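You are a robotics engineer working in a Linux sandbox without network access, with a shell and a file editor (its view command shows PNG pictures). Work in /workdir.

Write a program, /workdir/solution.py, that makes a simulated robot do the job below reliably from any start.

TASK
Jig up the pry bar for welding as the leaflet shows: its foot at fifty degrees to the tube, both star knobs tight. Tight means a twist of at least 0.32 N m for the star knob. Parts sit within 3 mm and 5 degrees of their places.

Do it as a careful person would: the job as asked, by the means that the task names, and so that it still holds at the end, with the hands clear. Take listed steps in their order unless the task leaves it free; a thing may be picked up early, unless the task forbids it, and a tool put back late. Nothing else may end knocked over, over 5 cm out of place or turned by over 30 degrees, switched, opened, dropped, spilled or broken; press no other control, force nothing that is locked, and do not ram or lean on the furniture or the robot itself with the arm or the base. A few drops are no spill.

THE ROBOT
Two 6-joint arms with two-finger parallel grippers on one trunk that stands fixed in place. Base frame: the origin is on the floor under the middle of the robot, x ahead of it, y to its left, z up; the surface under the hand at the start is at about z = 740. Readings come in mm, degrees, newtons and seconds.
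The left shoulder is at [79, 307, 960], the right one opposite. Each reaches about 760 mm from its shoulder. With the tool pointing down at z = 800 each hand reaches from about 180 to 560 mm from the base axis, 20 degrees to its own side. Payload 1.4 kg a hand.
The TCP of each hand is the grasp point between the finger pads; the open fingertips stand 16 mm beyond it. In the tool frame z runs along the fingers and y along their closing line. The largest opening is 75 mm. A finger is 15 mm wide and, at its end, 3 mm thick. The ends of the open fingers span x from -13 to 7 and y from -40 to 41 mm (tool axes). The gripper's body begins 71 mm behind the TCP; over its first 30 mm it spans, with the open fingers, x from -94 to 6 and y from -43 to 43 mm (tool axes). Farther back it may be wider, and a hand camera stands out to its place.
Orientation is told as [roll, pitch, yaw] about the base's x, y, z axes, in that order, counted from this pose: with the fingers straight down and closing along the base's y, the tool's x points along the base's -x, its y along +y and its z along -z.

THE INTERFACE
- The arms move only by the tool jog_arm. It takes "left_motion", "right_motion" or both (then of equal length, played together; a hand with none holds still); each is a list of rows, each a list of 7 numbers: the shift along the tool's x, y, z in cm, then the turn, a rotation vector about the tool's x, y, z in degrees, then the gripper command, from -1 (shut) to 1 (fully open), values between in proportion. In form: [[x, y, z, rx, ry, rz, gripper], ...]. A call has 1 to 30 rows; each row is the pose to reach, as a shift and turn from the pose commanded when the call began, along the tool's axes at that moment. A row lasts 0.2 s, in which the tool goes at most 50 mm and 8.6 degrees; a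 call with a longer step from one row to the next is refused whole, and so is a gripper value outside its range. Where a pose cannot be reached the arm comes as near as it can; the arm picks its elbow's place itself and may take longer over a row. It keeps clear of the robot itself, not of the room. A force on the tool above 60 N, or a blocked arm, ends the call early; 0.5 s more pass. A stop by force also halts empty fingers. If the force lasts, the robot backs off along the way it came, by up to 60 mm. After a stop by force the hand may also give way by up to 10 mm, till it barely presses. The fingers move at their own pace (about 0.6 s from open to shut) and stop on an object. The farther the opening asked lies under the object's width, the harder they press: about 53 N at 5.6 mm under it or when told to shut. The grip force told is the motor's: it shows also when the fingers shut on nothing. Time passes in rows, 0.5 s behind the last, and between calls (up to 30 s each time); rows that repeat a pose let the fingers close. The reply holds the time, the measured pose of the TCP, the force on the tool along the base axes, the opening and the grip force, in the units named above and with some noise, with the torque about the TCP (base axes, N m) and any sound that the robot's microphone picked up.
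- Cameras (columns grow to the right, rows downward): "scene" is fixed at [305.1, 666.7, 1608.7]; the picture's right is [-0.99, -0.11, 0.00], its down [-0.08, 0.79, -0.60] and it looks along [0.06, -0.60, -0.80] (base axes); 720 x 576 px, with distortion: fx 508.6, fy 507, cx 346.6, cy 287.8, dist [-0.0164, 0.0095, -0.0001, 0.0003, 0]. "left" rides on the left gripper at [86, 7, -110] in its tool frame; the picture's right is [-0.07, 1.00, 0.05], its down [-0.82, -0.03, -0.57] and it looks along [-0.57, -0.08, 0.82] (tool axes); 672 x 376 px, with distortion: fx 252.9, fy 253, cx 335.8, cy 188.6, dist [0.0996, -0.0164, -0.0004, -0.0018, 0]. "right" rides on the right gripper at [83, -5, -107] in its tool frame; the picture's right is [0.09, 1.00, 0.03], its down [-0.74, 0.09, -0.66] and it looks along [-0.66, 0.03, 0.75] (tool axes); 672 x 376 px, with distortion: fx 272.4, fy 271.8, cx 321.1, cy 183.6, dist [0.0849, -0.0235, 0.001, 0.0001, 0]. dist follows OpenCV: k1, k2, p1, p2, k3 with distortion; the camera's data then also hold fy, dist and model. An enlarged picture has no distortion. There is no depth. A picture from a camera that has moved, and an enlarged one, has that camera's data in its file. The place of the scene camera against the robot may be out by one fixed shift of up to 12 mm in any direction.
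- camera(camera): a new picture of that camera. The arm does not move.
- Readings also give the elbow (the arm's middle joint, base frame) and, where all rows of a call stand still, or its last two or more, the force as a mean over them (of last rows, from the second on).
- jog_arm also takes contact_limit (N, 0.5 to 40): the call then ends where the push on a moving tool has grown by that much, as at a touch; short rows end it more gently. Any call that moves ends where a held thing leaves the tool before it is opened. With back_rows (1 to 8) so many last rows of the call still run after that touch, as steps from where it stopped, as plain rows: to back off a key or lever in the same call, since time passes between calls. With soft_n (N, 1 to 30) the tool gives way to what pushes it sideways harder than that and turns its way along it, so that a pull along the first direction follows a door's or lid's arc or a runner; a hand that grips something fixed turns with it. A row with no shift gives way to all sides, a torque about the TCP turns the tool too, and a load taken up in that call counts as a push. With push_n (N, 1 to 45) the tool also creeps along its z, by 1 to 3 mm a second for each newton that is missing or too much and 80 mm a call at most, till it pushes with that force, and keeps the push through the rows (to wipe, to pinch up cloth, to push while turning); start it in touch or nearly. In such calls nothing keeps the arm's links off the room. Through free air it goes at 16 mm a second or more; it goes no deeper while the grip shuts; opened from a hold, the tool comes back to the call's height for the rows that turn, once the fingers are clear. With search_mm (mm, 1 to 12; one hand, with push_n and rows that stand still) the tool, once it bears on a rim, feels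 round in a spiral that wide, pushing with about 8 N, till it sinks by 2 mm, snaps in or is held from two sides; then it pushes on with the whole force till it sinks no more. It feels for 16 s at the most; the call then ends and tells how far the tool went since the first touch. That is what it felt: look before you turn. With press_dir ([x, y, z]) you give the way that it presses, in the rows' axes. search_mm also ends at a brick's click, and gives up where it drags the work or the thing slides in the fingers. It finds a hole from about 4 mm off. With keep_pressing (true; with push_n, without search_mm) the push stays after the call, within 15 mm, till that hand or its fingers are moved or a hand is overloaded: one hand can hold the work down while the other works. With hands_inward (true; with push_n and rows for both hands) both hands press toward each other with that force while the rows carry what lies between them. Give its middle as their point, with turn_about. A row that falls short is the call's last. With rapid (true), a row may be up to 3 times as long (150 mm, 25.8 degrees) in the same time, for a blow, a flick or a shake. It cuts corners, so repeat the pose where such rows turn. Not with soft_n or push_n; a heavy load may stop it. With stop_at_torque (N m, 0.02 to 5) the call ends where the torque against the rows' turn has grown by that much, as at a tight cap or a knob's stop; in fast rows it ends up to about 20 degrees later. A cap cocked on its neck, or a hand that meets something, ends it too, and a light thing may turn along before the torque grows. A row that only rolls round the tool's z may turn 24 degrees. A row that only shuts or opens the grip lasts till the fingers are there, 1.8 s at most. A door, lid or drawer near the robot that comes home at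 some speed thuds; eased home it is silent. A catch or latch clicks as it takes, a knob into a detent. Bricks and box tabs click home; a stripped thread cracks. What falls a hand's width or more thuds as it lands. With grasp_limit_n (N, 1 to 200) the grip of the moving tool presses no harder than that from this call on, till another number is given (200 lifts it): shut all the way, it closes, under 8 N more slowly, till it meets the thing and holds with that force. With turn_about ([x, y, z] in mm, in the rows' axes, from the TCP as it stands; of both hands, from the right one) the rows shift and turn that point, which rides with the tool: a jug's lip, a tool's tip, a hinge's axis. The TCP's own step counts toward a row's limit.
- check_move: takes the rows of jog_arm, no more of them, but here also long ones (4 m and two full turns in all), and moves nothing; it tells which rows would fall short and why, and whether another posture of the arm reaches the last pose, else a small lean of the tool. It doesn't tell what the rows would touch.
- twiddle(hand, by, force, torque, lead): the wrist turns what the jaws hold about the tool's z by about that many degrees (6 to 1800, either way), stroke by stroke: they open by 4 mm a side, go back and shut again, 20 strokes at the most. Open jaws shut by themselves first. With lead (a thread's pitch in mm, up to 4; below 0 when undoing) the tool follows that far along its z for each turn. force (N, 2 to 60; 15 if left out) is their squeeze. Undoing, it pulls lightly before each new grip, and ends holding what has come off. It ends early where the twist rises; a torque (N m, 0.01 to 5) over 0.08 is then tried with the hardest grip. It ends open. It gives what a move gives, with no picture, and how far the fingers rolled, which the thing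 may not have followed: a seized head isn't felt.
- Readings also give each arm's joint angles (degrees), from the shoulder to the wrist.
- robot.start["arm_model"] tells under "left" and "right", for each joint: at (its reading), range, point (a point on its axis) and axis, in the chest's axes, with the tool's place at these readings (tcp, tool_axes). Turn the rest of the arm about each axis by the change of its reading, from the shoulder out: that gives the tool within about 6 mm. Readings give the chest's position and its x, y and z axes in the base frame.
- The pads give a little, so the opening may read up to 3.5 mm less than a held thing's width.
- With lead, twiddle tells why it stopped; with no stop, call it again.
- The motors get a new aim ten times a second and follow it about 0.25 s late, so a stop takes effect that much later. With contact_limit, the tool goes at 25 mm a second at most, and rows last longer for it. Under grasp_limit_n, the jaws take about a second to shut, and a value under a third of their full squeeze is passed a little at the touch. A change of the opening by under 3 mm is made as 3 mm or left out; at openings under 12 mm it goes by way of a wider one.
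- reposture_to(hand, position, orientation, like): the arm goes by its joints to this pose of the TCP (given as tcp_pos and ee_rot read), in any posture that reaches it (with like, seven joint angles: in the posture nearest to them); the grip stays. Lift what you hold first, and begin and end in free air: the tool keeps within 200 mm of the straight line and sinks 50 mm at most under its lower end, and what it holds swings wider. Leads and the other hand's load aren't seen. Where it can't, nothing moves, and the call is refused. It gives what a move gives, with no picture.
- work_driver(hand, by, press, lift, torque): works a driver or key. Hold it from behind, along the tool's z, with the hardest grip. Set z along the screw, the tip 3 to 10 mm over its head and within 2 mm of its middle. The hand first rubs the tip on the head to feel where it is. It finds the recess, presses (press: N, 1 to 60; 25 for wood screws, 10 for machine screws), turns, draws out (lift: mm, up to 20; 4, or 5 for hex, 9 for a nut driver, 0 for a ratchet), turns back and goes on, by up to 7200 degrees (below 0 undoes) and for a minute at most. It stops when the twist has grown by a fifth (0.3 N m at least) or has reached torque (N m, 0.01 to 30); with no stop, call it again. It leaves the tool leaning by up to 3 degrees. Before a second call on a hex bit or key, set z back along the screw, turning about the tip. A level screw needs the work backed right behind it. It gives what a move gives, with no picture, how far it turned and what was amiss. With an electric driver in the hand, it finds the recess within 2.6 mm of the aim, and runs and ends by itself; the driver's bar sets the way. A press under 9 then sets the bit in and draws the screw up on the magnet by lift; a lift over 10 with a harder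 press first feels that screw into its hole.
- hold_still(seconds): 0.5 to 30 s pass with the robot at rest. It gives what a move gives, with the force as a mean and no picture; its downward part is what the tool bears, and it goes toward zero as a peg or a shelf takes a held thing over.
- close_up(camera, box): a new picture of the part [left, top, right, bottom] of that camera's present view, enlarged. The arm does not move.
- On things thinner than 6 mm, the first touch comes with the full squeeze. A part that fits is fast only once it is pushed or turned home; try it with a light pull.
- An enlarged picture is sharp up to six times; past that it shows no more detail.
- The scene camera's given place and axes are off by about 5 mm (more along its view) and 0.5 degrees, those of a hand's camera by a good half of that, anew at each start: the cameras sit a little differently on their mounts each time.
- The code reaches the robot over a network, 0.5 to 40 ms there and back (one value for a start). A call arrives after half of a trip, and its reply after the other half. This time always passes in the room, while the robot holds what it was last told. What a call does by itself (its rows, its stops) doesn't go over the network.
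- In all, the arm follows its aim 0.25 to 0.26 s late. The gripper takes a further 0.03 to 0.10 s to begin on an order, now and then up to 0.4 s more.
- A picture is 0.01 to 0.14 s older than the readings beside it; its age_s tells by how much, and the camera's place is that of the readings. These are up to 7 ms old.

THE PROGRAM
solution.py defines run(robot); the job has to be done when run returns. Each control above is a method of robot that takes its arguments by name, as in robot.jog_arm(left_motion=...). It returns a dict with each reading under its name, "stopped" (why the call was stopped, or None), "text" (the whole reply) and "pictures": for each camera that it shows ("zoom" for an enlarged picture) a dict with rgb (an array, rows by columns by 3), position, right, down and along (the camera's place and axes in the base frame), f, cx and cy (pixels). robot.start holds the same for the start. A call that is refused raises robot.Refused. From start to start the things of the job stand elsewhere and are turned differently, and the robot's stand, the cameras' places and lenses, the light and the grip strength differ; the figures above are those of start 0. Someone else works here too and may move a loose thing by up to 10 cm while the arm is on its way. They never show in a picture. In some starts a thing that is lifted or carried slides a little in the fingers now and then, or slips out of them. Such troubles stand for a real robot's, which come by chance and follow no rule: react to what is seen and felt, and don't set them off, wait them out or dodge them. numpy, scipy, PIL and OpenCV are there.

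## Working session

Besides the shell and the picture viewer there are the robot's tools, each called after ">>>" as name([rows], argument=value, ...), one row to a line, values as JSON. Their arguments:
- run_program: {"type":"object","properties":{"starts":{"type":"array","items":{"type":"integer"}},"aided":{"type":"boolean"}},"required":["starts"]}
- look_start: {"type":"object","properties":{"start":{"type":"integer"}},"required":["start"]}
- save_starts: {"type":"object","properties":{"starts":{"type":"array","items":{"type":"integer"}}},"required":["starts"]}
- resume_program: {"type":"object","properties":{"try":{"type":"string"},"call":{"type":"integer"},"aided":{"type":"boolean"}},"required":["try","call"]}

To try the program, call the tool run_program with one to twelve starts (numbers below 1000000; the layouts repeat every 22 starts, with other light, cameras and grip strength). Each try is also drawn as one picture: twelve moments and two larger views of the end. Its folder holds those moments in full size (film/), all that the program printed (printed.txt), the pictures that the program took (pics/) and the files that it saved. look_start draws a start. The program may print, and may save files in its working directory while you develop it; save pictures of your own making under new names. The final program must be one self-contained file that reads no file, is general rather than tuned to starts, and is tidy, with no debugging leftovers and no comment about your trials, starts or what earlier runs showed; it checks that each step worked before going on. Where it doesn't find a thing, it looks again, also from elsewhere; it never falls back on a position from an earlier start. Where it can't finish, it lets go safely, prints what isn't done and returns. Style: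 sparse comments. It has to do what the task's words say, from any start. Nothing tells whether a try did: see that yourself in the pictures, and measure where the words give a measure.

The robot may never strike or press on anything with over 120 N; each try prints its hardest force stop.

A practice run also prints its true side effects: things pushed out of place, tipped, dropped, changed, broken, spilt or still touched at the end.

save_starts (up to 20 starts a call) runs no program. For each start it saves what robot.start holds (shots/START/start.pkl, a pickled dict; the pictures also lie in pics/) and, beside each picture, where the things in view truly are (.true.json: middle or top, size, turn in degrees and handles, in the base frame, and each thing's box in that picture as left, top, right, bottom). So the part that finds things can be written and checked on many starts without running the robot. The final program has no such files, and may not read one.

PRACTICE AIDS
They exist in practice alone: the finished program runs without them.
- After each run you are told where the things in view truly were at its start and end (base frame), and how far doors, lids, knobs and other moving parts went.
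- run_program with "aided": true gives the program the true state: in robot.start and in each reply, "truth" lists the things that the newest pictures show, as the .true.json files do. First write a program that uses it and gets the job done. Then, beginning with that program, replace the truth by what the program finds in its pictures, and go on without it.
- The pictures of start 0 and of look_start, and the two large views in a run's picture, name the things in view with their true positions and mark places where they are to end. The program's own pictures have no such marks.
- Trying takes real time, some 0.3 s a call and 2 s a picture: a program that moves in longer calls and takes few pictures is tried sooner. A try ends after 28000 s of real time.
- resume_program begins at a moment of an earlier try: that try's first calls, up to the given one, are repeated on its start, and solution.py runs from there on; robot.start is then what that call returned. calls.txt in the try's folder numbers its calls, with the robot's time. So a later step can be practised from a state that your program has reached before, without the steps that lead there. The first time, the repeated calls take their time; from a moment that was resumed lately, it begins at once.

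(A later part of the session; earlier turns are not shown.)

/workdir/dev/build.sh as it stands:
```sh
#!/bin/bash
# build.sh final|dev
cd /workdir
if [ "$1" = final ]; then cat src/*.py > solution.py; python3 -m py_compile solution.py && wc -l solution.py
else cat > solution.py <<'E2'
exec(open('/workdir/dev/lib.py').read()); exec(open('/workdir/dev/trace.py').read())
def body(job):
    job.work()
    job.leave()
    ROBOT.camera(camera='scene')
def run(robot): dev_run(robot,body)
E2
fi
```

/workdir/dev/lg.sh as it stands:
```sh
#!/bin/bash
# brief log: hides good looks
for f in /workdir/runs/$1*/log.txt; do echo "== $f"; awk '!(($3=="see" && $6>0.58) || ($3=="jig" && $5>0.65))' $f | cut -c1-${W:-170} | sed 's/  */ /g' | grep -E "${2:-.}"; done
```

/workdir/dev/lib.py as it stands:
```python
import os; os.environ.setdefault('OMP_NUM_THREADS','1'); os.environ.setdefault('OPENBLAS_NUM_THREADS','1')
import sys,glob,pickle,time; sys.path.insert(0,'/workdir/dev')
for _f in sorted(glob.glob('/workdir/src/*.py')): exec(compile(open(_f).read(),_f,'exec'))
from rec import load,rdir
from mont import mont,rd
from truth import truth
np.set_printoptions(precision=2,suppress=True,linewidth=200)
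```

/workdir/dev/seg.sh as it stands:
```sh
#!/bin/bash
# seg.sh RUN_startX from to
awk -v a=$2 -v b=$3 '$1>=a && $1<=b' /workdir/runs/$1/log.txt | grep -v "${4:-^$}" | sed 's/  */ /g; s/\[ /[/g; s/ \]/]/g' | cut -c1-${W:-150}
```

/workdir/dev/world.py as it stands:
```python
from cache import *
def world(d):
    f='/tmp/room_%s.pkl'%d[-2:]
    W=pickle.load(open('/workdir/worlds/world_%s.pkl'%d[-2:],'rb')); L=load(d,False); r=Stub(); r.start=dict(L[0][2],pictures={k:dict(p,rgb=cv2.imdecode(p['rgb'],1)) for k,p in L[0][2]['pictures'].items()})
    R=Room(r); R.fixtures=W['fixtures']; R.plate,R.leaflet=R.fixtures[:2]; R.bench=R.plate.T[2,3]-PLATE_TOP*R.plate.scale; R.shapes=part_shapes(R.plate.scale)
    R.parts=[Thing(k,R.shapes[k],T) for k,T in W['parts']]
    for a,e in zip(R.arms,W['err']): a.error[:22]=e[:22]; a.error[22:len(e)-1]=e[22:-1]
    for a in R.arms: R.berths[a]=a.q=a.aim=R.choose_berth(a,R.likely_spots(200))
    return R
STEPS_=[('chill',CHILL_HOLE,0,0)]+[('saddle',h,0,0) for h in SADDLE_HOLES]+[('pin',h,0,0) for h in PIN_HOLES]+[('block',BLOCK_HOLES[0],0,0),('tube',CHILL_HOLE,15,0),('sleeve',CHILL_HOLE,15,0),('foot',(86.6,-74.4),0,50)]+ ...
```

View /workdir/runs/036_start83/film.png

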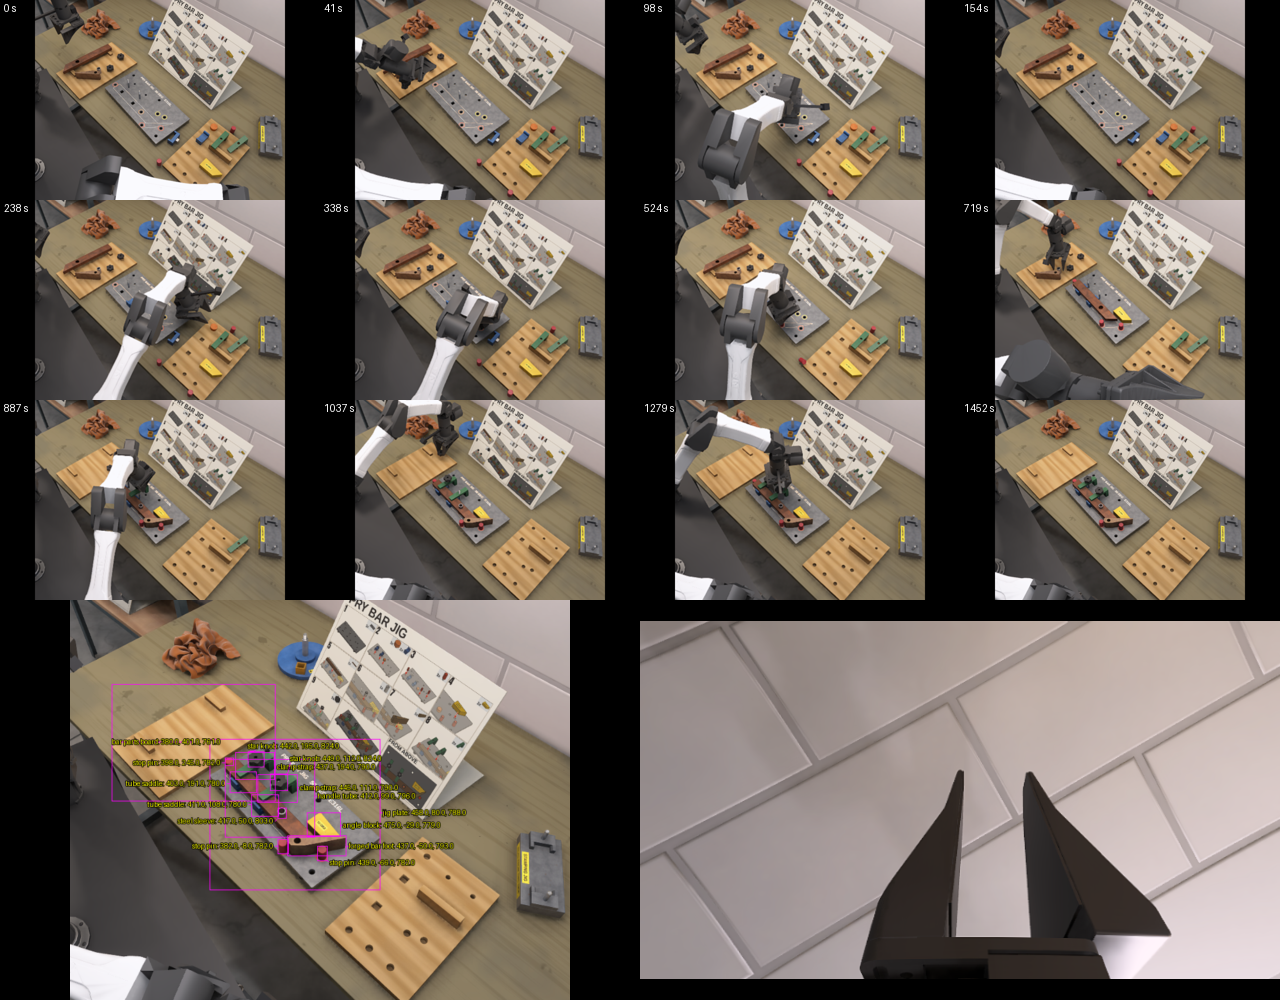

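```bash
cd /workdir && dev/build.sh dev; rm -rf runs/0[012]*/pics runs/03[0-2]*/pics; du -sh runs
```

```text
18G	runs
```

>>> run_program(starts=[44,50,57,58,64,67,75,87,69,70,74,85], aided=true)

```text
start 44: the program ran to its end; ended at 1318 s after 1062 calls; force stops 0; side effects: none; picture: runs/037_start44/film.png
truly, at the start (base frame, mm): jig plate middle [490.0, 9.0, 779.0], turned 76.0 degrees; stop pin middle [278.0, -227.0, 766.0], turned 38.0 degrees; stop pin middle [255.0, -164.0, 761.0], turned 89.0 degrees; stop pin middle [352.0, -348.0, 766.0], turned -167.0 degrees; tube saddle middle [214.0, -205.0, 759.0], turned -107.0 degrees; clamp strap middle [459.0, -308.0, 775.0], turned -95.0 degrees; tube saddle middle [436.0, -245.0, 764.0], turned 85.0 degrees; clamp strap middle [454.0, -368.0, 775.0], turned -95.0 degrees; copper chill block middle [510.0, -251.0, 758.0], turned -118.0 degrees; angle block middle [190.0, -389.0, 759.0], turned -65.0 degrees; handle tube middle [562.0, 425.0, 775.0], turned 173.0 degrees; steel sleeve middle [521.0, 291.0, 769.0], turned -20.0 degrees; forged bar foot middle [484.0, 381.0, 773.0], turned 160.0 degrees; star knob middle [568.0, 313.0, 763.0], turned 143.0 degrees; star knob middle [658.0, 273.0, 763.0], turned -41.0 degrees; jig parts board middle [389.0, -302.0, 765.0], turned -95.0 degrees
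truly, at the end (base frame, mm): jig plate middle [490.0, 9.0, 779.0], turned 76.0 degrees; stop pin middle [591.0, 69.0, 773.0], turned 50.0 degrees; stop pin middle [556.0, 142.0, 773.0], turned 129.0 degrees; stop pin middle [492.0, -168.0, 773.0], turned 104.0 degrees; tube saddle middle [526.0, -34.0, 772.0], turned -104.0 degrees; clamp strap middle [492.0, -25.0, 782.0], turned 76.0 degrees; tube saddle middle [505.0, -115.0, 772.0], turned 75.0 degrees; clamp strap middle [471.0, -107.0, 782.0], turned 76.0 degrees; copper chill block middle [540.0, 25.0, 766.0], turned -171.0 degrees; angle block middle [509.0, 119.0, 771.0], turned 77.0 degrees; handle tube middle [529.0, -24.0, 788.0], turned 75.0 degrees; steel sleeve middle [542.0, 24.0, 794.0], turned -170.0 degrees; forged bar foot middle [553.0, 125.0, 785.0], turned 128.0 degrees; star knob middle [487.0, -24.0, 816.0], turned 83.0 degrees; star knob middle [467.0, -106.0, 816.0], turned 4.0 degrees; jig parts board middle [389.0, -302.0, 765.0], turned -95.0 degrees

start 50: the program ran to its end; ended at 620 s after 391 calls; force stops 0; side effects: none; picture: runs/037_start50/film.png
truly, at the start (base frame, mm): jig plate middle [492.0, 226.0, 771.0], turned -176.0 degrees; stop pin middle [443.0, 104.0, 740.0], turned -167.0 degrees; stop pin middle [389.0, 60.0, 752.0], turned -89.0 degrees; stop pin middle [480.0, -154.0, 752.0], turned -77.0 degrees; tube saddle middle [500.0, 33.0, 756.0], turned 103.0 degrees; clamp strap middle [627.0, -2.0, 766.0], turned -77.0 degrees; tube saddle middle [584.0, 53.0, 756.0], turned 103.0 degrees; clamp strap middle [706.0, -97.0, 742.0], turned -47.0 degrees; copper chill block middle [659.0, 71.0, 749.0], turned -55.0 degrees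; angle block middle [528.0, -76.0, 755.0], turned -77.0 degrees; handle tube middle [384.0, 707.0, 766.0], turned 7.0 degrees; steel sleeve middle [371.0, 589.0, 760.0], turned 64.0 degrees; forged bar foot middle [301.0, 588.0, 765.0], turned -61.0 degrees; star knob middle [430.0, 631.0, 754.0], turned -18.0 degrees; star knob middle [520.0, 542.0, 754.0], turned 115.0 degrees; jig parts board middle [557.0, -18.0, 756.0], turned -77.0 degrees
truly, at the end (base frame, mm): jig plate middle [492.0, 226.0, 771.0], turned -176.0 degrees; stop pin middle [443.0, 104.0, 740.0], turned -167.0 degrees; stop pin middle [389.0, 60.0, 752.0], turned -89.0 degrees; stop pin middle [480.0, -154.0, 752.0], turned -77.0 degrees; tube saddle middle [523.0, 275.0, 763.0], turned 4.0 degrees; clamp strap middle [627.0, -1.0, 766.0], turned -77.0 degrees; tube saddle middle [584.0, 53.0, 756.0], turned 103.0 degrees; clamp strap middle [706.0, -97.0, 742.0], turned -47.0 degrees; copper chill block middle [461.0, 271.0, 757.0], turned -103.0 degrees; angle block middle [528.0, -75.0, 755.0], turned -77.0 degrees; handle tube middle [384.0, 707.0, 766.0], turned 7.0 degrees; steel sleeve middle [371.0, 589.0, 760.0], turned 64.0 degrees; forged bar foot middle [301.0, 588.0, 765.0], turned -61.0 degrees; star knob middle [430.0, 631.0, 754.0], turned -18.0 degrees; star knob middle [520.0, 542.0, 754.0], turned 115.0 degrees

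start 57: the program ran to its end; ended at 1233 s after 928 calls; force stops 0; side effects: none; picture: runs/037_start57/film.png
truly, at the start (base frame, mm): jig plate middle [497.0, 126.0, 783.0], turned -77.0 degrees; stop pin middle [414.0, -140.0, 769.0], turned -176.0 degrees; stop pin middle [701.0, -190.0, 764.0], turned 168.0 degrees; stop pin middle [550.0, -87.0, 752.0], turned 171.0 degrees; tube saddle middle [491.0, -146.0, 767.0], turned 176.0 degrees; clamp strap middle [605.0, -212.0, 778.0], turned -91.0 degrees; tube saddle middle [577.0, -149.0, 767.0], turned 89.0 degrees; clamp strap middle [665.0, -321.0, 753.0], turned 13.0 degrees; copper chill block middle [654.0, -150.0, 761.0], turned 73.0 degrees; angle block middle [491.0, -258.0, 766.0], turned -91.0 degrees; handle tube middle [431.0, 498.0, 772.0], turned 31.0 degrees; steel sleeve middle [482.0, 391.0, 771.0], turned 43.0 degrees; forged bar foot middle [329.0, 373.0, 776.0], turned 179.0 degrees; star knob middle [464.0, 456.0, 765.0], turned 102.0 degrees; star knob middle [541.0, 446.0, 765.0], turned 73.0 degrees; bar parts board middle [421.0, 457.0, 755.0], turned -83.0 degrees
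truly, at the end (base frame, mm): jig plate middle [497.0, 126.0, 783.0], turned -77.0 degrees; stop pin middle [433.0, 25.0, 777.0], turned -61.0 degrees; stop pin middle [499.0, -27.0, 777.0], turned -96.0 degrees; stop pin middle [413.0, 286.0, 777.0], turned 39.0 degrees; tube saddle middle [426.0, 232.0, 775.0], turned -77.0 degrees; clamp strap middle [479.0, 155.0, 786.0], turned -77.0 degrees; tube saddle middle [445.0, 148.0, 775.0], turned 103.0 degrees; clamp strap middle [460.0, 240.0, 786.0], turned -77.0 degrees; copper chill block middle [459.0, 87.0, 769.0], turned 38.0 degrees; angle block middle [531.0, 16.0, 774.0], turned -77.0 degrees; handle tube middle [448.0, 138.0, 791.0], turned -77.0 degrees; steel sleeve middle [460.0, 88.0, 798.0], turned -19.0 degrees; forged bar foot middle [495.0, -8.0, 789.0], turned -28.0 degrees; star knob middle [465.0, 241.0, 821.0], turned -28.0 degrees; star knob middle [484.0, 157.0, 821.0], turned 161.0 degrees; bar parts board middle [421.0, 457.0, 755.0], turned -83.0 degrees

start 58: the program ran to its end; ended at 1406 s after 1179 calls; force stops 0; side effects: none; picture: runs/037_start58/film.png
truly, at the start (base frame, mm): jig plate middle [515.0, 20.0, 773.0], turned -103.0 degrees; stop pin middle [608.0, -401.0, 742.0], turned -103.0 degrees; stop pin middle [497.0, -197.0, 742.0], turned 168.0 degrees; stop pin middle [320.0, -415.0, 754.0], turned 98.0 degrees; tube saddle middle [448.0, -469.0, 746.0], turned -78.0 degrees; clamp strap middle [498.0, -339.0, 768.0], turned -103.0 degrees; tube saddle middle [484.0, -272.0, 757.0], turned 77.0 degrees; clamp strap middle [484.0, -399.0, 768.0], turned -103.0 degrees; copper chill block middle [558.0, -289.0, 751.0], turned -147.0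 degrees; angle block middle [378.0, -362.0, 756.0], turned -103.0 degrees; handle tube middle [593.0, 406.0, 767.0], turned -168.0 degrees; steel sleeve middle [591.0, 348.0, 761.0], turned -128.0 degrees; forged bar foot middle [498.0, 328.0, 766.0], turned 169.0 degrees; star knob middle [652.0, 312.0, 755.0], turned 109.0 degrees; star knob middle [711.0, 252.0, 755.0], turned 61.0 degrees; jig parts board middle [428.0, -323.0, 758.0], turned -103.0 degrees
truly, at the end (base frame, mm): jig plate middle [515.0, 20.0, 773.0], turned -103.0 degrees; stop pin middle [451.0, -117.0, 766.0], turned -38.0 degrees; stop pin middle [509.0, 200.0, 766.0], turned -68.0 degrees; stop pin middle [414.0, -43.0, 766.0], turned -22.0 degrees; tube saddle middle [496.0, 146.0, 765.0], turned 77.0 degrees; clamp strap middle [531.0, 138.0, 775.0], turned -103.0 degrees; tube saddle middle [478.0, 63.0, 765.0], turned 77.0 degrees; clamp strap middle [513.0, 55.0, 775.0], turned -103.0 degrees; angle block middle [498.0, -92.0, 764.0], turned -103.0 degrees; handle tube middle [475.0, 53.0, 781.0], turned -103.0 degrees; steel sleeve middle [464.0, 3.0, 788.0], turned 160.0 degrees; forged bar foot middle [455.0, -100.0, 778.0], turned -52.0 degrees; star knob middle [536.0, 137.0, 810.0], turned 116.0 degrees; star knob middle [517.0, 54.0, 810.0], turned 59.0 degrees

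start 64: the program ran to its end; ended at 605 s after 380 calls; force stops 0; side effects: none; picture: runs/037_start64/film.png
truly, at the start (base frame, mm): jig plate middle [519.0, 258.0, 775.0], turned 180.0 degrees; stop pin middle [413.0, -87.0, 761.0], turned 141.0 degrees; stop pin middle [405.0, -8.0, 756.0], turned 175.0 degrees; stop pin middle [386.0, -161.0, 756.0], turned 82.0 degrees; tube saddle middle [486.0, -58.0, 760.0], turned -151.0 degrees; clamp strap middle [650.0, -45.0, 758.0], turned -92.0 degrees; tube saddle middle [567.0, -20.0, 760.0], turned 115.0 degrees; clamp strap middle [649.0, -124.0, 770.0], turned -65.0 degrees; copper chill block middle [639.0, 14.0, 753.0], turned 72.0 degrees; angle block middle [538.0, -161.0, 759.0], turned -65.0 degrees; handle tube middle [502.0, 600.0, 768.0], turned 4.0 degrees; steel sleeve middle [520.0, 542.0, 763.0], turned 6.0 degrees; forged bar foot middle [455.0, 447.0, 768.0], turned 16.0 degrees; star knob middle [585.0, 484.0, 756.0], turned -49.0 degrees; star knob middle [635.0, 545.0, 756.0], turned 176.0 degrees; bar parts board middle [515.0, 557.0, 746.0], turned -87.0 degrees
truly, at the end (base frame, mm): jig plate middle [519.0, 258.0, 775.0], turned 180.0 degrees; stop pin middle [413.0, -87.0, 761.0], turned 141.0 degrees; stop pin middle [405.0, -8.0, 756.0], turned 175.0 degrees; stop pin middle [386.0, -161.0, 756.0], turned 82.0 degrees; tube saddle middle [555.0, 306.0, 767.0], turned 0.0 degrees; clamp strap middle [650.0, -45.0, 758.0], turned -92.0 degrees; tube saddle middle [567.0, -20.0, 760.0], turned 115.0 degrees; clamp strap middle [649.0, -124.0, 770.0], turned -65.0 degrees; copper chill block middle [490.0, 306.0, 761.0], turned 43.0 degrees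; angle block middle [538.0, -161.0, 759.0], turned -65.0 degrees; handle tube middle [502.0, 600.0, 768.0], turned 4.0 degrees; steel sleeve middle [520.0, 542.0, 763.0], turned 6.0 degrees; forged bar foot middle [455.0, 447.0, 768.0], turned 16.0 degrees; star knob middle [585.0, 484.0, 756.0], turned -49.0 degrees; star knob middle [635.0, 545.0, 756.0], turned 176.0 degrees; bar parts board middle [515.0, 557.0, 746.0], turned -87.0 degrees

start 67: the program ran to its end; ended at 1245 s after 967 calls; force stops 0; side effects: none; picture: runs/037_start67/film.png
truly, at the start (base frame, mm): jig plate middle [433.0, 182.0, 788.0], turned -79.0 degrees; stop pin middle [404.0, -94.0, 774.0], turned 9.0 degrees; stop pin middle [341.0, -161.0, 769.0], turned -157.0 degrees; stop pin middle [368.0, -276.0, 769.0], turned 72.0 degrees; tube saddle middle [341.0, -73.0, 767.0], turned -80.0 degrees; clamp strap middle [611.0, -135.0, 783.0], turned -82.0 degrees; tube saddle middle [572.0, -76.0, 772.0], turned 98.0 degrees; clamp strap middle [671.0, -186.0, 769.0], turned -116.0 degrees; copper chill block middle [651.0, -65.0, 766.0], turned 139.0 degrees; angle block middle [502.0, -202.0, 771.0], turned -82.0 degrees; handle tube middle [354.0, 560.0, 781.0], turned -169.0 degrees; steel sleeve middle [363.0, 480.0, 776.0], turned -118.0 degrees; forged bar foot middle [211.0, 334.0, 752.0], turned -77.0 degrees; star knob middle [412.0, 443.0, 769.0], turned 125.0 degrees; star knob middle [495.0, 507.0, 769.0], turned -21.0 degrees; bar parts board middle [372.0, 497.0, 759.0], turned -71.0 degrees
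truly, at the end (base frame, mm): jig plate middle [433.0, 182.0, 788.0], turned -79.0 degrees; stop pin middle [362.0, 80.0, 782.0], turned -96.0 degrees; stop pin middle [351.0, 352.0, 782.0], turned 12.0 degrees; stop pin middle [429.0, 25.0, 782.0], turned 46.0 degrees; tube saddle middle [362.0, 295.0, 780.0], turned -79.0 degrees; clamp strap middle [415.0, 215.0, 791.0], turned -79.0 degrees; tube saddle middle [380.0, 207.0, 780.0], turned 101.0 degrees; clamp strap middle [398.0, 302.0, 791.0], turned -79.0 degrees; angle block middle [464.0, 68.0, 779.0], turned -79.0 degrees; handle tube middle [382.0, 197.0, 797.0], turned -79.0 degrees; steel sleeve middle [392.0, 145.0, 804.0], turned -119.0 degrees; forged bar foot middle [425.0, 43.0, 794.0], turned -29.0 degrees; star knob middle [420.0, 215.0, 827.0], turned -134.0 degrees; star knob middle [403.0, 303.0, 827.0], turned 120.0 degrees; bar parts board middle [372.0, 497.0, 759.0], turned -71.0 degrees

start 75: the program ran to its end; ended at 1367 s after 1077 calls; force stops 0; side effects: none; picture: runs/037_start75/film.png
truly, at the start (base frame, mm): jig plate middle [517.0, 119.0, 771.0], turned -89.0 degrees; stop pin middle [424.0, -126.0, 752.0], turned 26.0 degrees; stop pin middle [483.0, -119.0, 752.0], turned 115.0 degrees; stop pin middle [524.0, -126.0, 752.0], turned -140.0 degrees; tube saddle middle [469.0, -192.0, 755.0], turned 95.0 degrees; clamp strap middle [608.0, -283.0, 752.0], turned -27.0 degrees; tube saddle middle [555.0, -185.0, 755.0], turned -79.0 degrees; clamp strap middle [565.0, -324.0, 767.0], turned -176.0 degrees; copper chill block middle [632.0, -178.0, 749.0], turned -72.0 degrees; angle block middle [348.0, -311.0, 748.0], turned 95.0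 degrees; handle tube middle [518.0, 531.0, 765.0], turned 167.0 degrees; steel sleeve middle [582.0, 395.0, 759.0], turned 96.0 degrees; forged bar foot middle [429.0, 397.0, 764.0], turned -3.0 degrees; star knob middle [564.0, 431.0, 753.0], turned 37.0 degrees; star knob middle [648.0, 435.0, 753.0], turned -87.0 degrees; bar parts board middle [522.0, 452.0, 743.0], turned -98.0 degrees
truly, at the end (base frame, mm): jig plate middle [517.0, 119.0, 771.0], turned -89.0 degrees; stop pin middle [487.0, -31.0, 765.0], turned 34.0 degrees; stop pin middle [467.0, 294.0, 765.0], turned 89.0 degrees; stop pin middle [432.0, 33.0, 765.0], turned -88.0 degrees; tube saddle middle [470.0, 152.0, 763.0], turned 91.0 degrees; clamp strap middle [504.0, 239.0, 774.0], turned -89.0 degrees; tube saddle middle [468.0, 238.0, 763.0], turned -89.0 degrees; clamp strap middle [506.0, 153.0, 774.0], turned -89.0 degrees; copper chill block middle [471.0, 89.0, 757.0], turned -82.0 degrees; angle block middle [527.0, 4.0, 762.0], turned -89.0 degrees; handle tube middle [470.0, 140.0, 779.0], turned -89.0 degrees; steel sleeve middle [471.0, 89.0, 786.0], turned -160.0 degrees; forged bar foot middle [486.0, -14.0, 777.0], turned -39.0 degrees; star knob middle [509.0, 240.0, 809.0], turned -20.0 degrees; star knob middle [511.0, 153.0, 809.0], turned 60.0 degrees

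start 87: the program ran to its end; ended at 1272 s after 922 calls; force stops 0; side effects: none; picture: runs/037_start87/film.png
truly, at the start (base frame, mm): jig plate middle [393.0, 225.0, 773.0], turned -82.0 degrees; stop pin middle [466.0, 18.0, 742.0], turned 5.0 degrees; stop pin middle [281.0, -177.0, 754.0], turned 151.0 degrees; stop pin middle [403.0, -4.0, 754.0], turned 11.0 degrees; tube saddle middle [405.0, -57.0, 758.0], turned 102.0 degrees; clamp strap middle [531.0, -94.0, 768.0], turned -78.0 degrees; tube saddle middle [490.0, -39.0, 758.0], turned 102.0 degrees; clamp strap middle [557.0, -186.0, 747.0], turned -34.0 degrees; copper chill block middle [565.0, -23.0, 752.0], turned 58.0 degrees; angle block middle [431.0, -166.0, 757.0], turned -78.0 degrees; handle tube middle [357.0, 638.0, 766.0], turned -1.0 degrees; steel sleeve middle [312.0, 557.0, 761.0], turned -147.0 degrees; forged bar foot middle [240.0, 506.0, 766.0], turned 155.0 degrees; star knob middle [398.0, 510.0, 755.0], turned -126.0 degrees; star knob middle [441.0, 579.0, 755.0], turned -86.0 degrees; jig parts board middle [461.0, -109.0, 758.0], turned -78.0 degrees
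truly, at the end (base frame, mm): jig plate middle [393.0, 225.0, 773.0], turned -82.0 degrees; stop pin middle [381.0, 74.0, 767.0], turned 79.0 degrees; stop pin middle [323.0, 392.0, 767.0], turned 166.0 degrees; stop pin middle [320.0, 130.0, 767.0], turned 53.0 degrees; tube saddle middle [330.0, 338.0, 765.0], turned 98.0 degrees; clamp strap middle [378.0, 257.0, 776.0], turned -82.0 degrees; tube saddle middle [343.0, 252.0, 765.0], turned 99.0 degrees; clamp strap middle [365.0, 343.0, 776.0], turned -82.0 degrees; copper chill block middle [351.0, 191.0, 759.0], turned 79.0 degrees; angle block middle [417.0, 113.0, 764.0], turned -82.0 degrees; handle tube middle [345.0, 241.0, 782.0], turned -81.0 degrees; steel sleeve middle [353.0, 190.0, 788.0], turned 135.0 degrees; forged bar foot middle [379.0, 90.0, 779.0], turned -32.0 degrees; star knob middle [370.0, 343.0, 811.0], turned -154.0 degrees; star knob middle [382.0, 258.0, 811.0], turned 47.0 degrees

start 69: the program ran to its end; ended at 1306 s after 992 calls; force stops 0; side effects: none; picture: runs/037_start69/film.png
truly, at the start (base frame, mm): jig plate middle [433.0, 184.0, 779.0], turned -98.0 degrees; stop pin middle [313.0, -40.0, 761.0], turned -128.0 degrees; stop pin middle [247.0, -51.0, 761.0], turned -47.0 degrees; stop pin middle [237.0, -242.0, 761.0], turned -161.0 degrees; tube saddle middle [360.0, -105.0, 764.0], turned 101.0 degrees; clamp strap middle [485.0, -145.0, 775.0], turned -79.0 degrees; tube saddle middle [445.0, -89.0, 764.0], turned 101.0 degrees; clamp strap middle [497.0, -207.0, 775.0], turned -79.0 degrees; copper chill block middle [521.0, -75.0, 758.0], turned -111.0 degrees; angle block middle [382.0, -215.0, 763.0], turned -79.0 degrees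; handle tube middle [457.0, 596.0, 771.0], turned -3.0 degrees; steel sleeve middle [435.0, 509.0, 766.0], turned -42.0 degrees; forged bar foot middle [338.0, 477.0, 771.0], turned 18.0 degrees; star knob middle [516.0, 515.0, 760.0], turned -177.0 degrees; star knob middle [585.0, 489.0, 760.0], turned 119.0 degrees; bar parts board middle [440.0, 533.0, 750.0], turned -84.0 degrees
truly, at the end (base frame, mm): jig plate middle [433.0, 184.0, 779.0], turned -98.0 degrees; stop pin middle [411.0, 365.0, 773.0], turned -145.0 degrees; stop pin middle [335.0, 112.0, 773.0], turned -99.0 degrees; stop pin middle [379.0, 40.0, 773.0], turned -100.0 degrees; tube saddle middle [404.0, 310.0, 772.0], turned -98.0 degrees; clamp strap middle [439.0, 305.0, 782.0], turned -98.0 degrees; tube saddle middle [392.0, 224.0, 772.0], turned -98.0 degrees; clamp strap middle [427.0, 219.0, 782.0], turned -98.0 degrees; copper chill block middle [383.0, 162.0, 765.0], turned -83.0 degrees; angle block middle [425.0, 68.0, 771.0], turned -98.0 degrees; handle tube middle [391.0, 212.0, 788.0], turned -97.0 degrees; steel sleeve middle [385.0, 161.0, 795.0], turned -103.0 degrees; forged bar foot middle [382.0, 57.0, 785.0], turned -48.0 degrees; star knob middle [444.0, 304.0, 818.0], turned -100.0 degrees; star knob middle [432.0, 218.0, 818.0], turned 115.0 degrees; jig parts board middle [414.0, -158.0, 764.0], turned -79.0 degrees

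start 70: the program ran to its end; ended at 1232 s after 1014 calls; force stops 0; side effects: none; picture: runs/037_start70/film.png
truly, at the start (base frame, mm): jig plate middle [533.0, 104.0, 789.0], turned -87.0 degrees; stop pin middle [322.0, -174.0, 771.0], turned 170.0 degrees; stop pin middle [435.0, -328.0, 771.0], turned 11.0 degrees; stop pin middle [628.0, -323.0, 771.0], turned 39.0 degrees; tube saddle middle [470.0, -161.0, 774.0], turned 69.0 degrees; clamp strap middle [545.0, -262.0, 784.0], turned -115.0 degrees; tube saddle middle [545.0, -196.0, 774.0], turned 65.0 degrees; clamp strap middle [532.0, -377.0, 769.0], turned -162.0 degrees; copper chill block middle [612.0, -227.0, 768.0], turned -134.0 degrees; angle block middle [427.0, -259.0, 773.0], turned -115.0 degrees; handle tube middle [579.0, 497.0, 782.0], turned -16.0 degrees; steel sleeve middle [557.0, 391.0, 777.0], turned 75.0 degrees; forged bar foot middle [518.0, 450.0, 782.0], turned -8.0 degrees; star knob middle [630.0, 358.0, 771.0], turned -42.0 degrees; star knob middle [673.0, 326.0, 771.0], turned -14.0 degrees; jig parts board middle [482.0, -233.0, 774.0], turned -115.0 degrees
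truly, at the end (base frame, mm): jig plate middle [533.0, 104.0, 789.0], turned -87.0 degrees; stop pin middle [454.0, 20.0, 783.0], turned 58.0 degrees; stop pin middle [509.0, -40.0, 783.0], turned 50.0 degrees; stop pin middle [480.0, 271.0, 783.0], turned 37.0 degrees; tube saddle middle [482.0, 217.0, 781.0], turned 93.0 degrees; clamp strap middle [521.0, 136.0, 791.0], turned -87.0 degrees; tube saddle middle [487.0, 134.0, 781.0], turned 93.0 degrees; clamp strap middle [517.0, 219.0, 791.0], turned -87.0 degrees; copper chill block middle [490.0, 75.0, 775.0], turned -166.0 degrees; angle block middle [546.0, -5.0, 780.0], turned -87.0 degrees; handle tube middle [488.0, 125.0, 797.0], turned -86.0 degrees; steel sleeve middle [491.0, 75.0, 803.0], turned 41.0 degrees; forged bar foot middle [508.0, -23.0, 794.0], turned -38.0 degrees; star knob middle [521.0, 219.0, 825.0], turned -3.0 degrees; star knob middle [526.0, 136.0, 825.0], turned 58.0 degrees; jig parts board middle [482.0, -233.0, 774.0], turned -115.0 degrees

start 74: the program ran to its end; ended at 1275 s after 983 calls; force stops 0; side effects: none; picture: runs/037_start74/film.png
truly, at the start (base frame, mm): jig plate middle [460.0, -6.0, 784.0], turned -99.0 degrees; stop pin middle [252.0, -235.0, 765.0], turned 118.0 degrees; stop pin middle [316.0, -160.0, 753.0], turned 169.0 degrees; stop pin middle [455.0, -491.0, 753.0], turned 167.0 degrees; tube saddle middle [374.0, -260.0, 769.0], turned -109.0 degrees; clamp strap middle [471.0, -349.0, 779.0], turned -104.0 degrees; tube saddle middle [458.0, -281.0, 769.0], turned 76.0 degrees; clamp strap middle [456.0, -410.0, 779.0], turned -104.0 degrees; copper chill block middle [533.0, -300.0, 763.0], turned -72.0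 degrees; angle block middle [312.0, -450.0, 760.0], turned -16.0 degrees; handle tube middle [577.0, 362.0, 778.0], turned 170.0 degrees; steel sleeve middle [565.0, 289.0, 772.0], turned 159.0 degrees; forged bar foot middle [400.0, 280.0, 777.0], turned 53.0 degrees; star knob middle [635.0, 251.0, 766.0], turned -22.0 degrees; star knob middle [703.0, 259.0, 766.0], turned -138.0 degrees; jig parts board middle [401.0, -331.0, 769.0], turned -104.0 degrees
truly, at the end (base frame, mm): jig plate middle [460.0, -6.0, 784.0], turned -99.0 degrees; stop pin middle [362.0, -77.0, 778.0], turned 62.0 degrees; stop pin middle [405.0, -148.0, 778.0], turned 66.0 degrees; stop pin middle [442.0, 175.0, 778.0], turned 32.0 degrees; tube saddle middle [420.0, 34.0, 777.0], turned -99.0 degrees; clamp strap middle [455.0, 29.0, 787.0], turned -99.0 degrees; tube saddle middle [433.0, 119.0, 777.0], turned -99.0 degrees; clamp strap middle [468.0, 114.0, 787.0], turned -99.0 degrees; angle block middle [451.0, -121.0, 776.0], turned -98.0 degrees; handle tube middle [419.0, 23.0, 793.0], turned -99.0 degrees; steel sleeve middle [411.0, -28.0, 800.0], turned -95.0 degrees; forged bar foot middle [408.0, -130.0, 790.0], turned -48.0 degrees; star knob middle [473.0, 114.0, 822.0], turned -36.0 degrees; star knob middle [460.0, 28.0, 822.0], turned 134.0 degrees; jig parts board middle [401.0, -331.0, 769.0], turned -104.0 degrees

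start 85: the program ran to its end; ended at 1243 s after 985 calls; force stops 0; side effects: none; picture: runs/037_start85/film.png
truly, at the start (base frame, mm): jig plate middle [429.0, 193.0, 785.0], turned -83.0 degrees; stop pin middle [303.0, -101.0, 770.0], turned 14.0 degrees; stop pin middle [416.0, -51.0, 784.0], turned -70.0 degrees; stop pin middle [317.0, -326.0, 751.0], turned 6.0 degrees; tube saddle middle [421.0, -89.0, 768.0], turned 93.0 degrees; clamp strap middle [551.0, -152.0, 780.0], turned -87.0 degrees; tube saddle middle [516.0, -84.0, 768.0], turned 87.0 degrees; clamp strap middle [594.0, -236.0, 757.0], turned -154.0 degrees; copper chill block middle [601.0, -80.0, 761.0], turned 17.0 degrees; angle block middle [429.0, -212.0, 767.0], turned -87.0 degrees; handle tube middle [345.0, 587.0, 777.0], turned -161.0 degrees; steel sleeve middle [367.0, 514.0, 771.0], turned -23.0 degrees; forged bar foot middle [282.0, 461.0, 777.0], turned -153.0 degrees; star knob middle [409.0, 460.0, 764.0], turned 49.0 degrees; star knob middle [487.0, 501.0, 764.0], turned -176.0 degrees; bar parts board middle [363.0, 518.0, 753.0], turned -84.0 degrees
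truly, at the end (base frame, mm): jig plate middle [429.0, 193.0, 785.0], turned -83.0 degrees; stop pin middle [412.0, 26.0, 778.0], turned -85.0 degrees; stop pin middle [356.0, 379.0, 778.0], turned -27.0 degrees; stop pin middle [346.0, 89.0, 778.0], turned -36.0 degrees; tube saddle middle [363.0, 318.0, 777.0], turned 97.0 degrees; clamp strap middle [413.0, 228.0, 788.0], turned -84.0 degrees; tube saddle middle [375.0, 223.0, 777.0], turned 97.0 degrees; clamp strap middle [401.0, 323.0, 788.0], turned -84.0 degrees; copper chill block middle [382.0, 155.0, 770.0], turned 7.0 degrees; angle block middle [453.0, 68.0, 776.0], turned -83.0 degrees; handle tube middle [376.0, 213.0, 795.0], turned -83.0 degrees; steel sleeve middle [383.0, 157.0, 802.0], turned 50.0 degrees; forged bar foot middle [410.0, 46.0, 792.0], turned -33.0 degrees; star knob middle [407.0, 323.0, 827.0], turned -89.0 degrees; star knob middle [418.0, 229.0, 827.0], turned -11.0 degrees; jig parts board middle [472.0, -155.0, 769.0], turned -87.0 degrees
```

```bash
cd /workdir; W=130 dev/lg.sh 037 '[A-Z]{3}|>|File|Error' | grep -v "TIGHT\|torque grew\|BLOCKED\|NOJIG\|STOCK.*\[\]\|LOOKED.*\[\]"
```

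```text
== /workdir/runs/037_start44/log.txt
 575 640 MISFIT sleeve 4.0 mm 1.7 deg [-1.9 -0.6 3.9] E[-1.2 -0.6 4.8] t178/0
1062 1317 END cpu 132 mem 386 14 2
== /workdir/runs/037_start50/log.txt
 201 314 TROUBLE no saddle can be brought to its place
 246 375 TROUBLE no saddle can be brought to its place
 289 443 TROUBLE no saddle can be brought to its place
 305 489 TROUBLE no saddle can be brought to its place
 348 548 TROUBLE no saddle can be brought to its place
 391 619 TROUBLE no saddle can be brought to its place
 391 619 CRASH DEV LIMIT
 391 619 END cpu 135 mem 352 2 0
== /workdir/runs/037_start57/log.txt
 928 1232 END cpu 136 mem 338 14 2
== /workdir/runs/037_start58/log.txt
 508 552 MISFIT tube 1.3 mm 4.8 deg [ 0.2 -1. 0.8] E[ 0.1 -0.6 1.7] t5/0
 703 740 MISFIT pin 2.8 mm 0.0 deg [-2.7 0.7 -0. ] E[-2. 0.1 0.1] t0/4
 715 756 MISFIT tube 2.5 mm 0.3 deg [ 2.4 0.7 -0. ] E[4.5 0.5 0.9] t0/0
 727 771 MISFIT tube 2.4 mm 0.9 deg [-2.3 0.6 -0.7] E[-0.2 0.5 0.2] t1/0
 782 817 MISFIT tube 1.7 mm 4.6 deg [-1.2 -0.6 1. ] E[-0.2 -1. 2. ] t5/0
 942 978 MISFIT strap 1.6 mm 4.3 deg [-1.6 -0.1 -0.3] E[-1.9 -0.4 -0.2] t4/0
1179 1405 END cpu 141 mem 279 14 2
== /workdir/runs/037_start64/log.txt
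 190 311 TROUBLE no saddle can be brought to its place
 234 368 TROUBLE no saddle can be brought to its place
 277 438 TROUBLE no saddle can be brought to its place
 294 482 TROUBLE no saddle can be brought to its place
 337 538 TROUBLE no saddle can be brought to its place
 380 605 TROUBLE no saddle can be brought to its place
 380 605 CRASH DEV LIMIT
 380 605 END cpu 128 mem 385 2 0
== /workdir/runs/037_start67/log.txt
 293 389 TROUBLE something keeps the fingers from the pin
 471 536 MISFIT sleeve 2.6 mm 2.8 deg [-0.1 1.2 -2.6] E[ 1. 0.7 -2.4] t3/0
 494 563 > l stopped in row 5 (left hand): the held thing left the tool; the commanded pose is now the measured one
 495 564 TROUBLE the foot is not where it was
 661 747 PLATE MOVED 0.8 mm 0.19 deg
 764 854 PLATE MOVED 0.5 mm 0.22 deg
 967 1244 END cpu 147 mem 421 14 2
== /workdir/runs/037_start69/log.txt
 609 669 TROUBLE something keeps the fingers from the strap
 917 1097 PLATE MOVED 0.7 mm 0.20 deg
 990 1299 PLATE MOVED 0.3 mm 0.18 deg
 992 1305 END cpu 141 mem 316 14 2
== /workdir/runs/037_start70/log.txt
1014 1232 END cpu 124 mem 298 14 2
== /workdir/runs/037_start74/log.txt
 983 1274 END cpu 138 mem 328 14 2
== /workdir/runs/037_start75/log.txt
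 640 698 PLATE MOVED 0.9 mm 0.13 deg
 888 957 TROUBLE something keeps the fingers from the knob
 893 961 TROUBLE the knob lies otherwise than it seemed
1077 1367 END cpu 149 mem 334 14 2
== /workdir/runs/037_start85/log.txt
 796 854 TROUBLE the knob lies otherwise than it seemed
 804 859 TROUBLE the knob is not where it was
 985 1243 END cpu 146 mem 330 14 2
== /workdir/runs/037_start87/log.txt
 102 203 LOOKED [431. 598. 767.] 40 missing ['foot']
 115 246 LOOKED [ 766. -130. 777.] 62 missing ['foot']
 115 246 STOCK boards 2 missing ['foot']
 524 646 TROUBLE no foot is to be seen
 922 1271 END cpu 188 mem 351 14 2
```

```bash
cd /workdir; cat dev/why.py dev/t10.py; ls runs/037_start64/cp runs/037_start50/cp | tr '\n' ' '; dev/seg.sh 033_start64 100 330 "see\|jig\|aimed" | cut -c1-170
```

```text
"""why.py NN kind: what keeps each part of that kind from being picked"""
from world import *
d=[d for d in DS if d[-2:]==sys.argv[1]][0]; R=world(d); k=sys.argv[2]; pl=Planner(R,k)
gone=sys.argv[3:]; R.parts=[p for p in R.parts if p.kind not in gone]
for p in [p for p in R.parts if p.kind==k]:
    print(k,p.centre.round(),'tilt',round(angle_between(p.T[:3,2],Z)),'low',(apply(p.T,p.shape.corners)[:,2].min()-R.top_at(p.centre)).round(1),'bench',round(R.bench),[round(norm((p.centre-a.base-a.error[6:9])[:2])) for a in R.arms])
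    for arm in R.arms:
        T=((p.T@pl.symmetry)[:,None]@pl.grips).reshape(-1,4,4); W=np.tile(pl.widths,len(pl.symmetry))
        i=np.flatnonzero((T[:,2,2]<.1)&(inverse(arm.base,T)[1]>-25))
        if not len(i): continue
        T,W=T[i],W[i]; q,m=arm.joints(T); sl=slack(arm,T,W+PLAY,R.standing(p)+TRUNK,R.bench); m2=arm.joints(shifted(T,(DEPTH[k]+12)*Z))[1]
        sc=np.minimum(np.minimum(m,m2+2)-.5,sl+.5)
        for j in np.argsort(-sc)[:3]:
            pts=apply(T[j],np.vstack([finger_points(W[j]+PLAY),PALM_SKIN,arm.fitting_points])); t=min(R.things(p),key=lambda t:t.body.distance(pts).min())
            print('  ',arm.side,'m %.1f %.1f slack %.1f lean %d'%(m[j],m2[j],sl[j],angle_between(T[j,:3,2],-Z)),q[j].round(),t.kind,apply(inv(T[j]),pts[t.body.distance(pts).argmin()]).round())
from world import *
def go(d):
    R=world(d); out=[]; done=[]; t0=time.time(); J=Job.__new__(Job); J.room=R; J.filled={}; J.set_up(); t1=time.time()
    for step in STEPS:
        step=list(step)
        while step:
            o=[(r,p,pl) for pl in step for p in R.parts if p.kind==pl.kind and p not in done and (r:=J.plan(p,J.goals(pl)))]
            if not o:
                out+=['NO-'+pl.kind for pl in step]
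                for pl in step:
                    for p in [p for p in R.parts if p.kind==pl.kind and p not in done][:1]: p.T=J.goals(pl)[0]; done.append(p)
                break
            r,p,pl=J.first_of(o) if hasattr(J,'first_of') else min(o,key=lambda o:o[0].cost); h=r.legs[0][1]; sk=gap(h.pose,p.T@J.planners[p.kind].symmetry)[1].min()
            out.append('%s:%s%.0f%s'%(p.kind[:2],''.join(a.side[0] for a,_ in r.legs),r.cost,'/%.0f'%sk if sk>3 else '')); p.T=J.goals(pl)[0]; done.append(p); step.remove(pl)
    return d[-2:]+' '+' '.join(out)+' %.0f+%.0fs'%(t1-t0,time.time()-t1)
print('\n'.join(pmap(go,[d for d in DS if d[-2:] in sys.argv[1:]] or DS)))
runs/037_start50/cp: 0100.pkl 0116.pkl 0139.pkl 0153.pkl 0183.pkl 0201.pkl 0246.pkl 0289.pkl 0305.pkl 0348.pkl 0391.pkl  runs/037_start64/cp: 0092.pkl 0106.pkl 0137.pkl 0152.pkl 0173.pkl 0190.pkl 0234.pkl 0277.pkl 0294.pkl 0337.pkl 0380.pkl  106 206 grasped 27.6 of 27.8 [0.1 -0.9 -1.3]
 109 207 seat saddle left lean 15
 130 232 lowered 15.0/-2.3 12.2/-1.5 8.9/-1.4 7.1/0.3 3.7/0.4 2.5/0.2 2.1/-0.1 1.4/-0.8 [-0.1 -1.1 1.4] [4.2, -0.5, -2.2]
 135 234 misfit saddle 0.4 mm 0.2 deg [-0.1 0.4 -0.1] E[-0.1 0.9 1.1] t0/0
 136 234 pick saddle left cost 3.0 lean 45 [584. -14. 772.] [-9. 24. 30.] [0.7 0. -0.7]
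 149 249 grasped 6.8 of 7.4 [2.4 -1.1 -1.5]
 152 250 seat saddle left lean 46
 174 271 BLOCKED 13.1/-4.7 10.0/-4.3 9.2/-1.7 8.0/0.3 7.7/-0.0 8.0/0.3 [-0.4 2. 8.] [-4.9, 2.4, 10.5]
 191 286 BLOCKED 20.1/-4.4 16.2/-4.8 13.5/-4.0 9.8/-4.2 9.0/-1.6 9.0/-1.7 8.7/-2.0 [-0.4 0.2 8.8] [-3.0, -0.1, 9.0]
 211 298 lowered 14.0/-5.2 11.4/-4.4 9.3/-3.0 5.7/-3.1 2.1/-3.3 0.2/-2.4 [-1.3 1.2 0.2] [0.4, -0.1, 0.1]
 216 301 misfit saddle 0.6 mm 0.5 deg [0.3 -0.4 -0.3] E[-0.1 0.7 0.9] t1/0
 217 301 pick chill left cost 3.2 lean 44 [655. 20. 766.] [-7. -0. 17.] [0.7 0. -0.7]
 227 310 grasped 30.2 of 31.5 [0.9 -0. 0.1]
 230 311 seat chill left lean 44
 247 331 lowered 17.6/-1.6 13.3/-2.4 10.4/-1.9 9.2/0.5 8.4/3.1 4.3/-1.0 2.8/0.9 2.1/2.3 1.1/1.3 [-2.2 1.3 1.1] [-1.8, 0.4, 4.9]
 252 333 misfit chill 0.4 mm 1.5 deg [-0.2 0.1 -0.4] E[0.1 0.2 0.4] t1/0
 253 333 pick pin left cost 0.8 lean 0 [421. -2. 768.] [-0. -0. 19.] [0. 0. -1.]
 264 356 grasped 18.6 of 19.6 [1. 0.6 -2.]
 267 357 seat pin left lean 0
 283 372 lowered 16.9/1.7 13.1/1.4 9.8/1.6 5.7/1.1 1.0/-0.1 -0.9/1.4 [-0.3 0.7 -0.9] [-0.8, -0.5, 2.0]
 288 374 misfit pin 1.1 mm 0.3 deg [0.6 0.3 -0.9] E[1.1 0.2 -0.2] t0/0
 289 374 pick pin left cost 0.8 lean 0 [429. -82. 773.] [-0. -0. 20.] [0. 0. -1.]
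 302 392 grasped 18.6 of 19.6 [-0.1 1.7 -1.2]
 305 393 seat pin left lean 0
 322 412 lowered 15.4/0.6 11.7/0.5 8.1/0.3 4.5/0.2 1.4/0.6 -0.4/2.1 [0.1 0. -0.4] [-1.3, -0.3, 4.9]
 327 414 misfit pin 0.4 mm 0.2 deg [0.2 0.3 -0.2] E[0.3 0.8 0.5] t0/0
 328 414 pick pin left cost 2.4 lean 44 [402. -155. 768.] [-3. -0. 19.] [0.7 0. -0.7]
```

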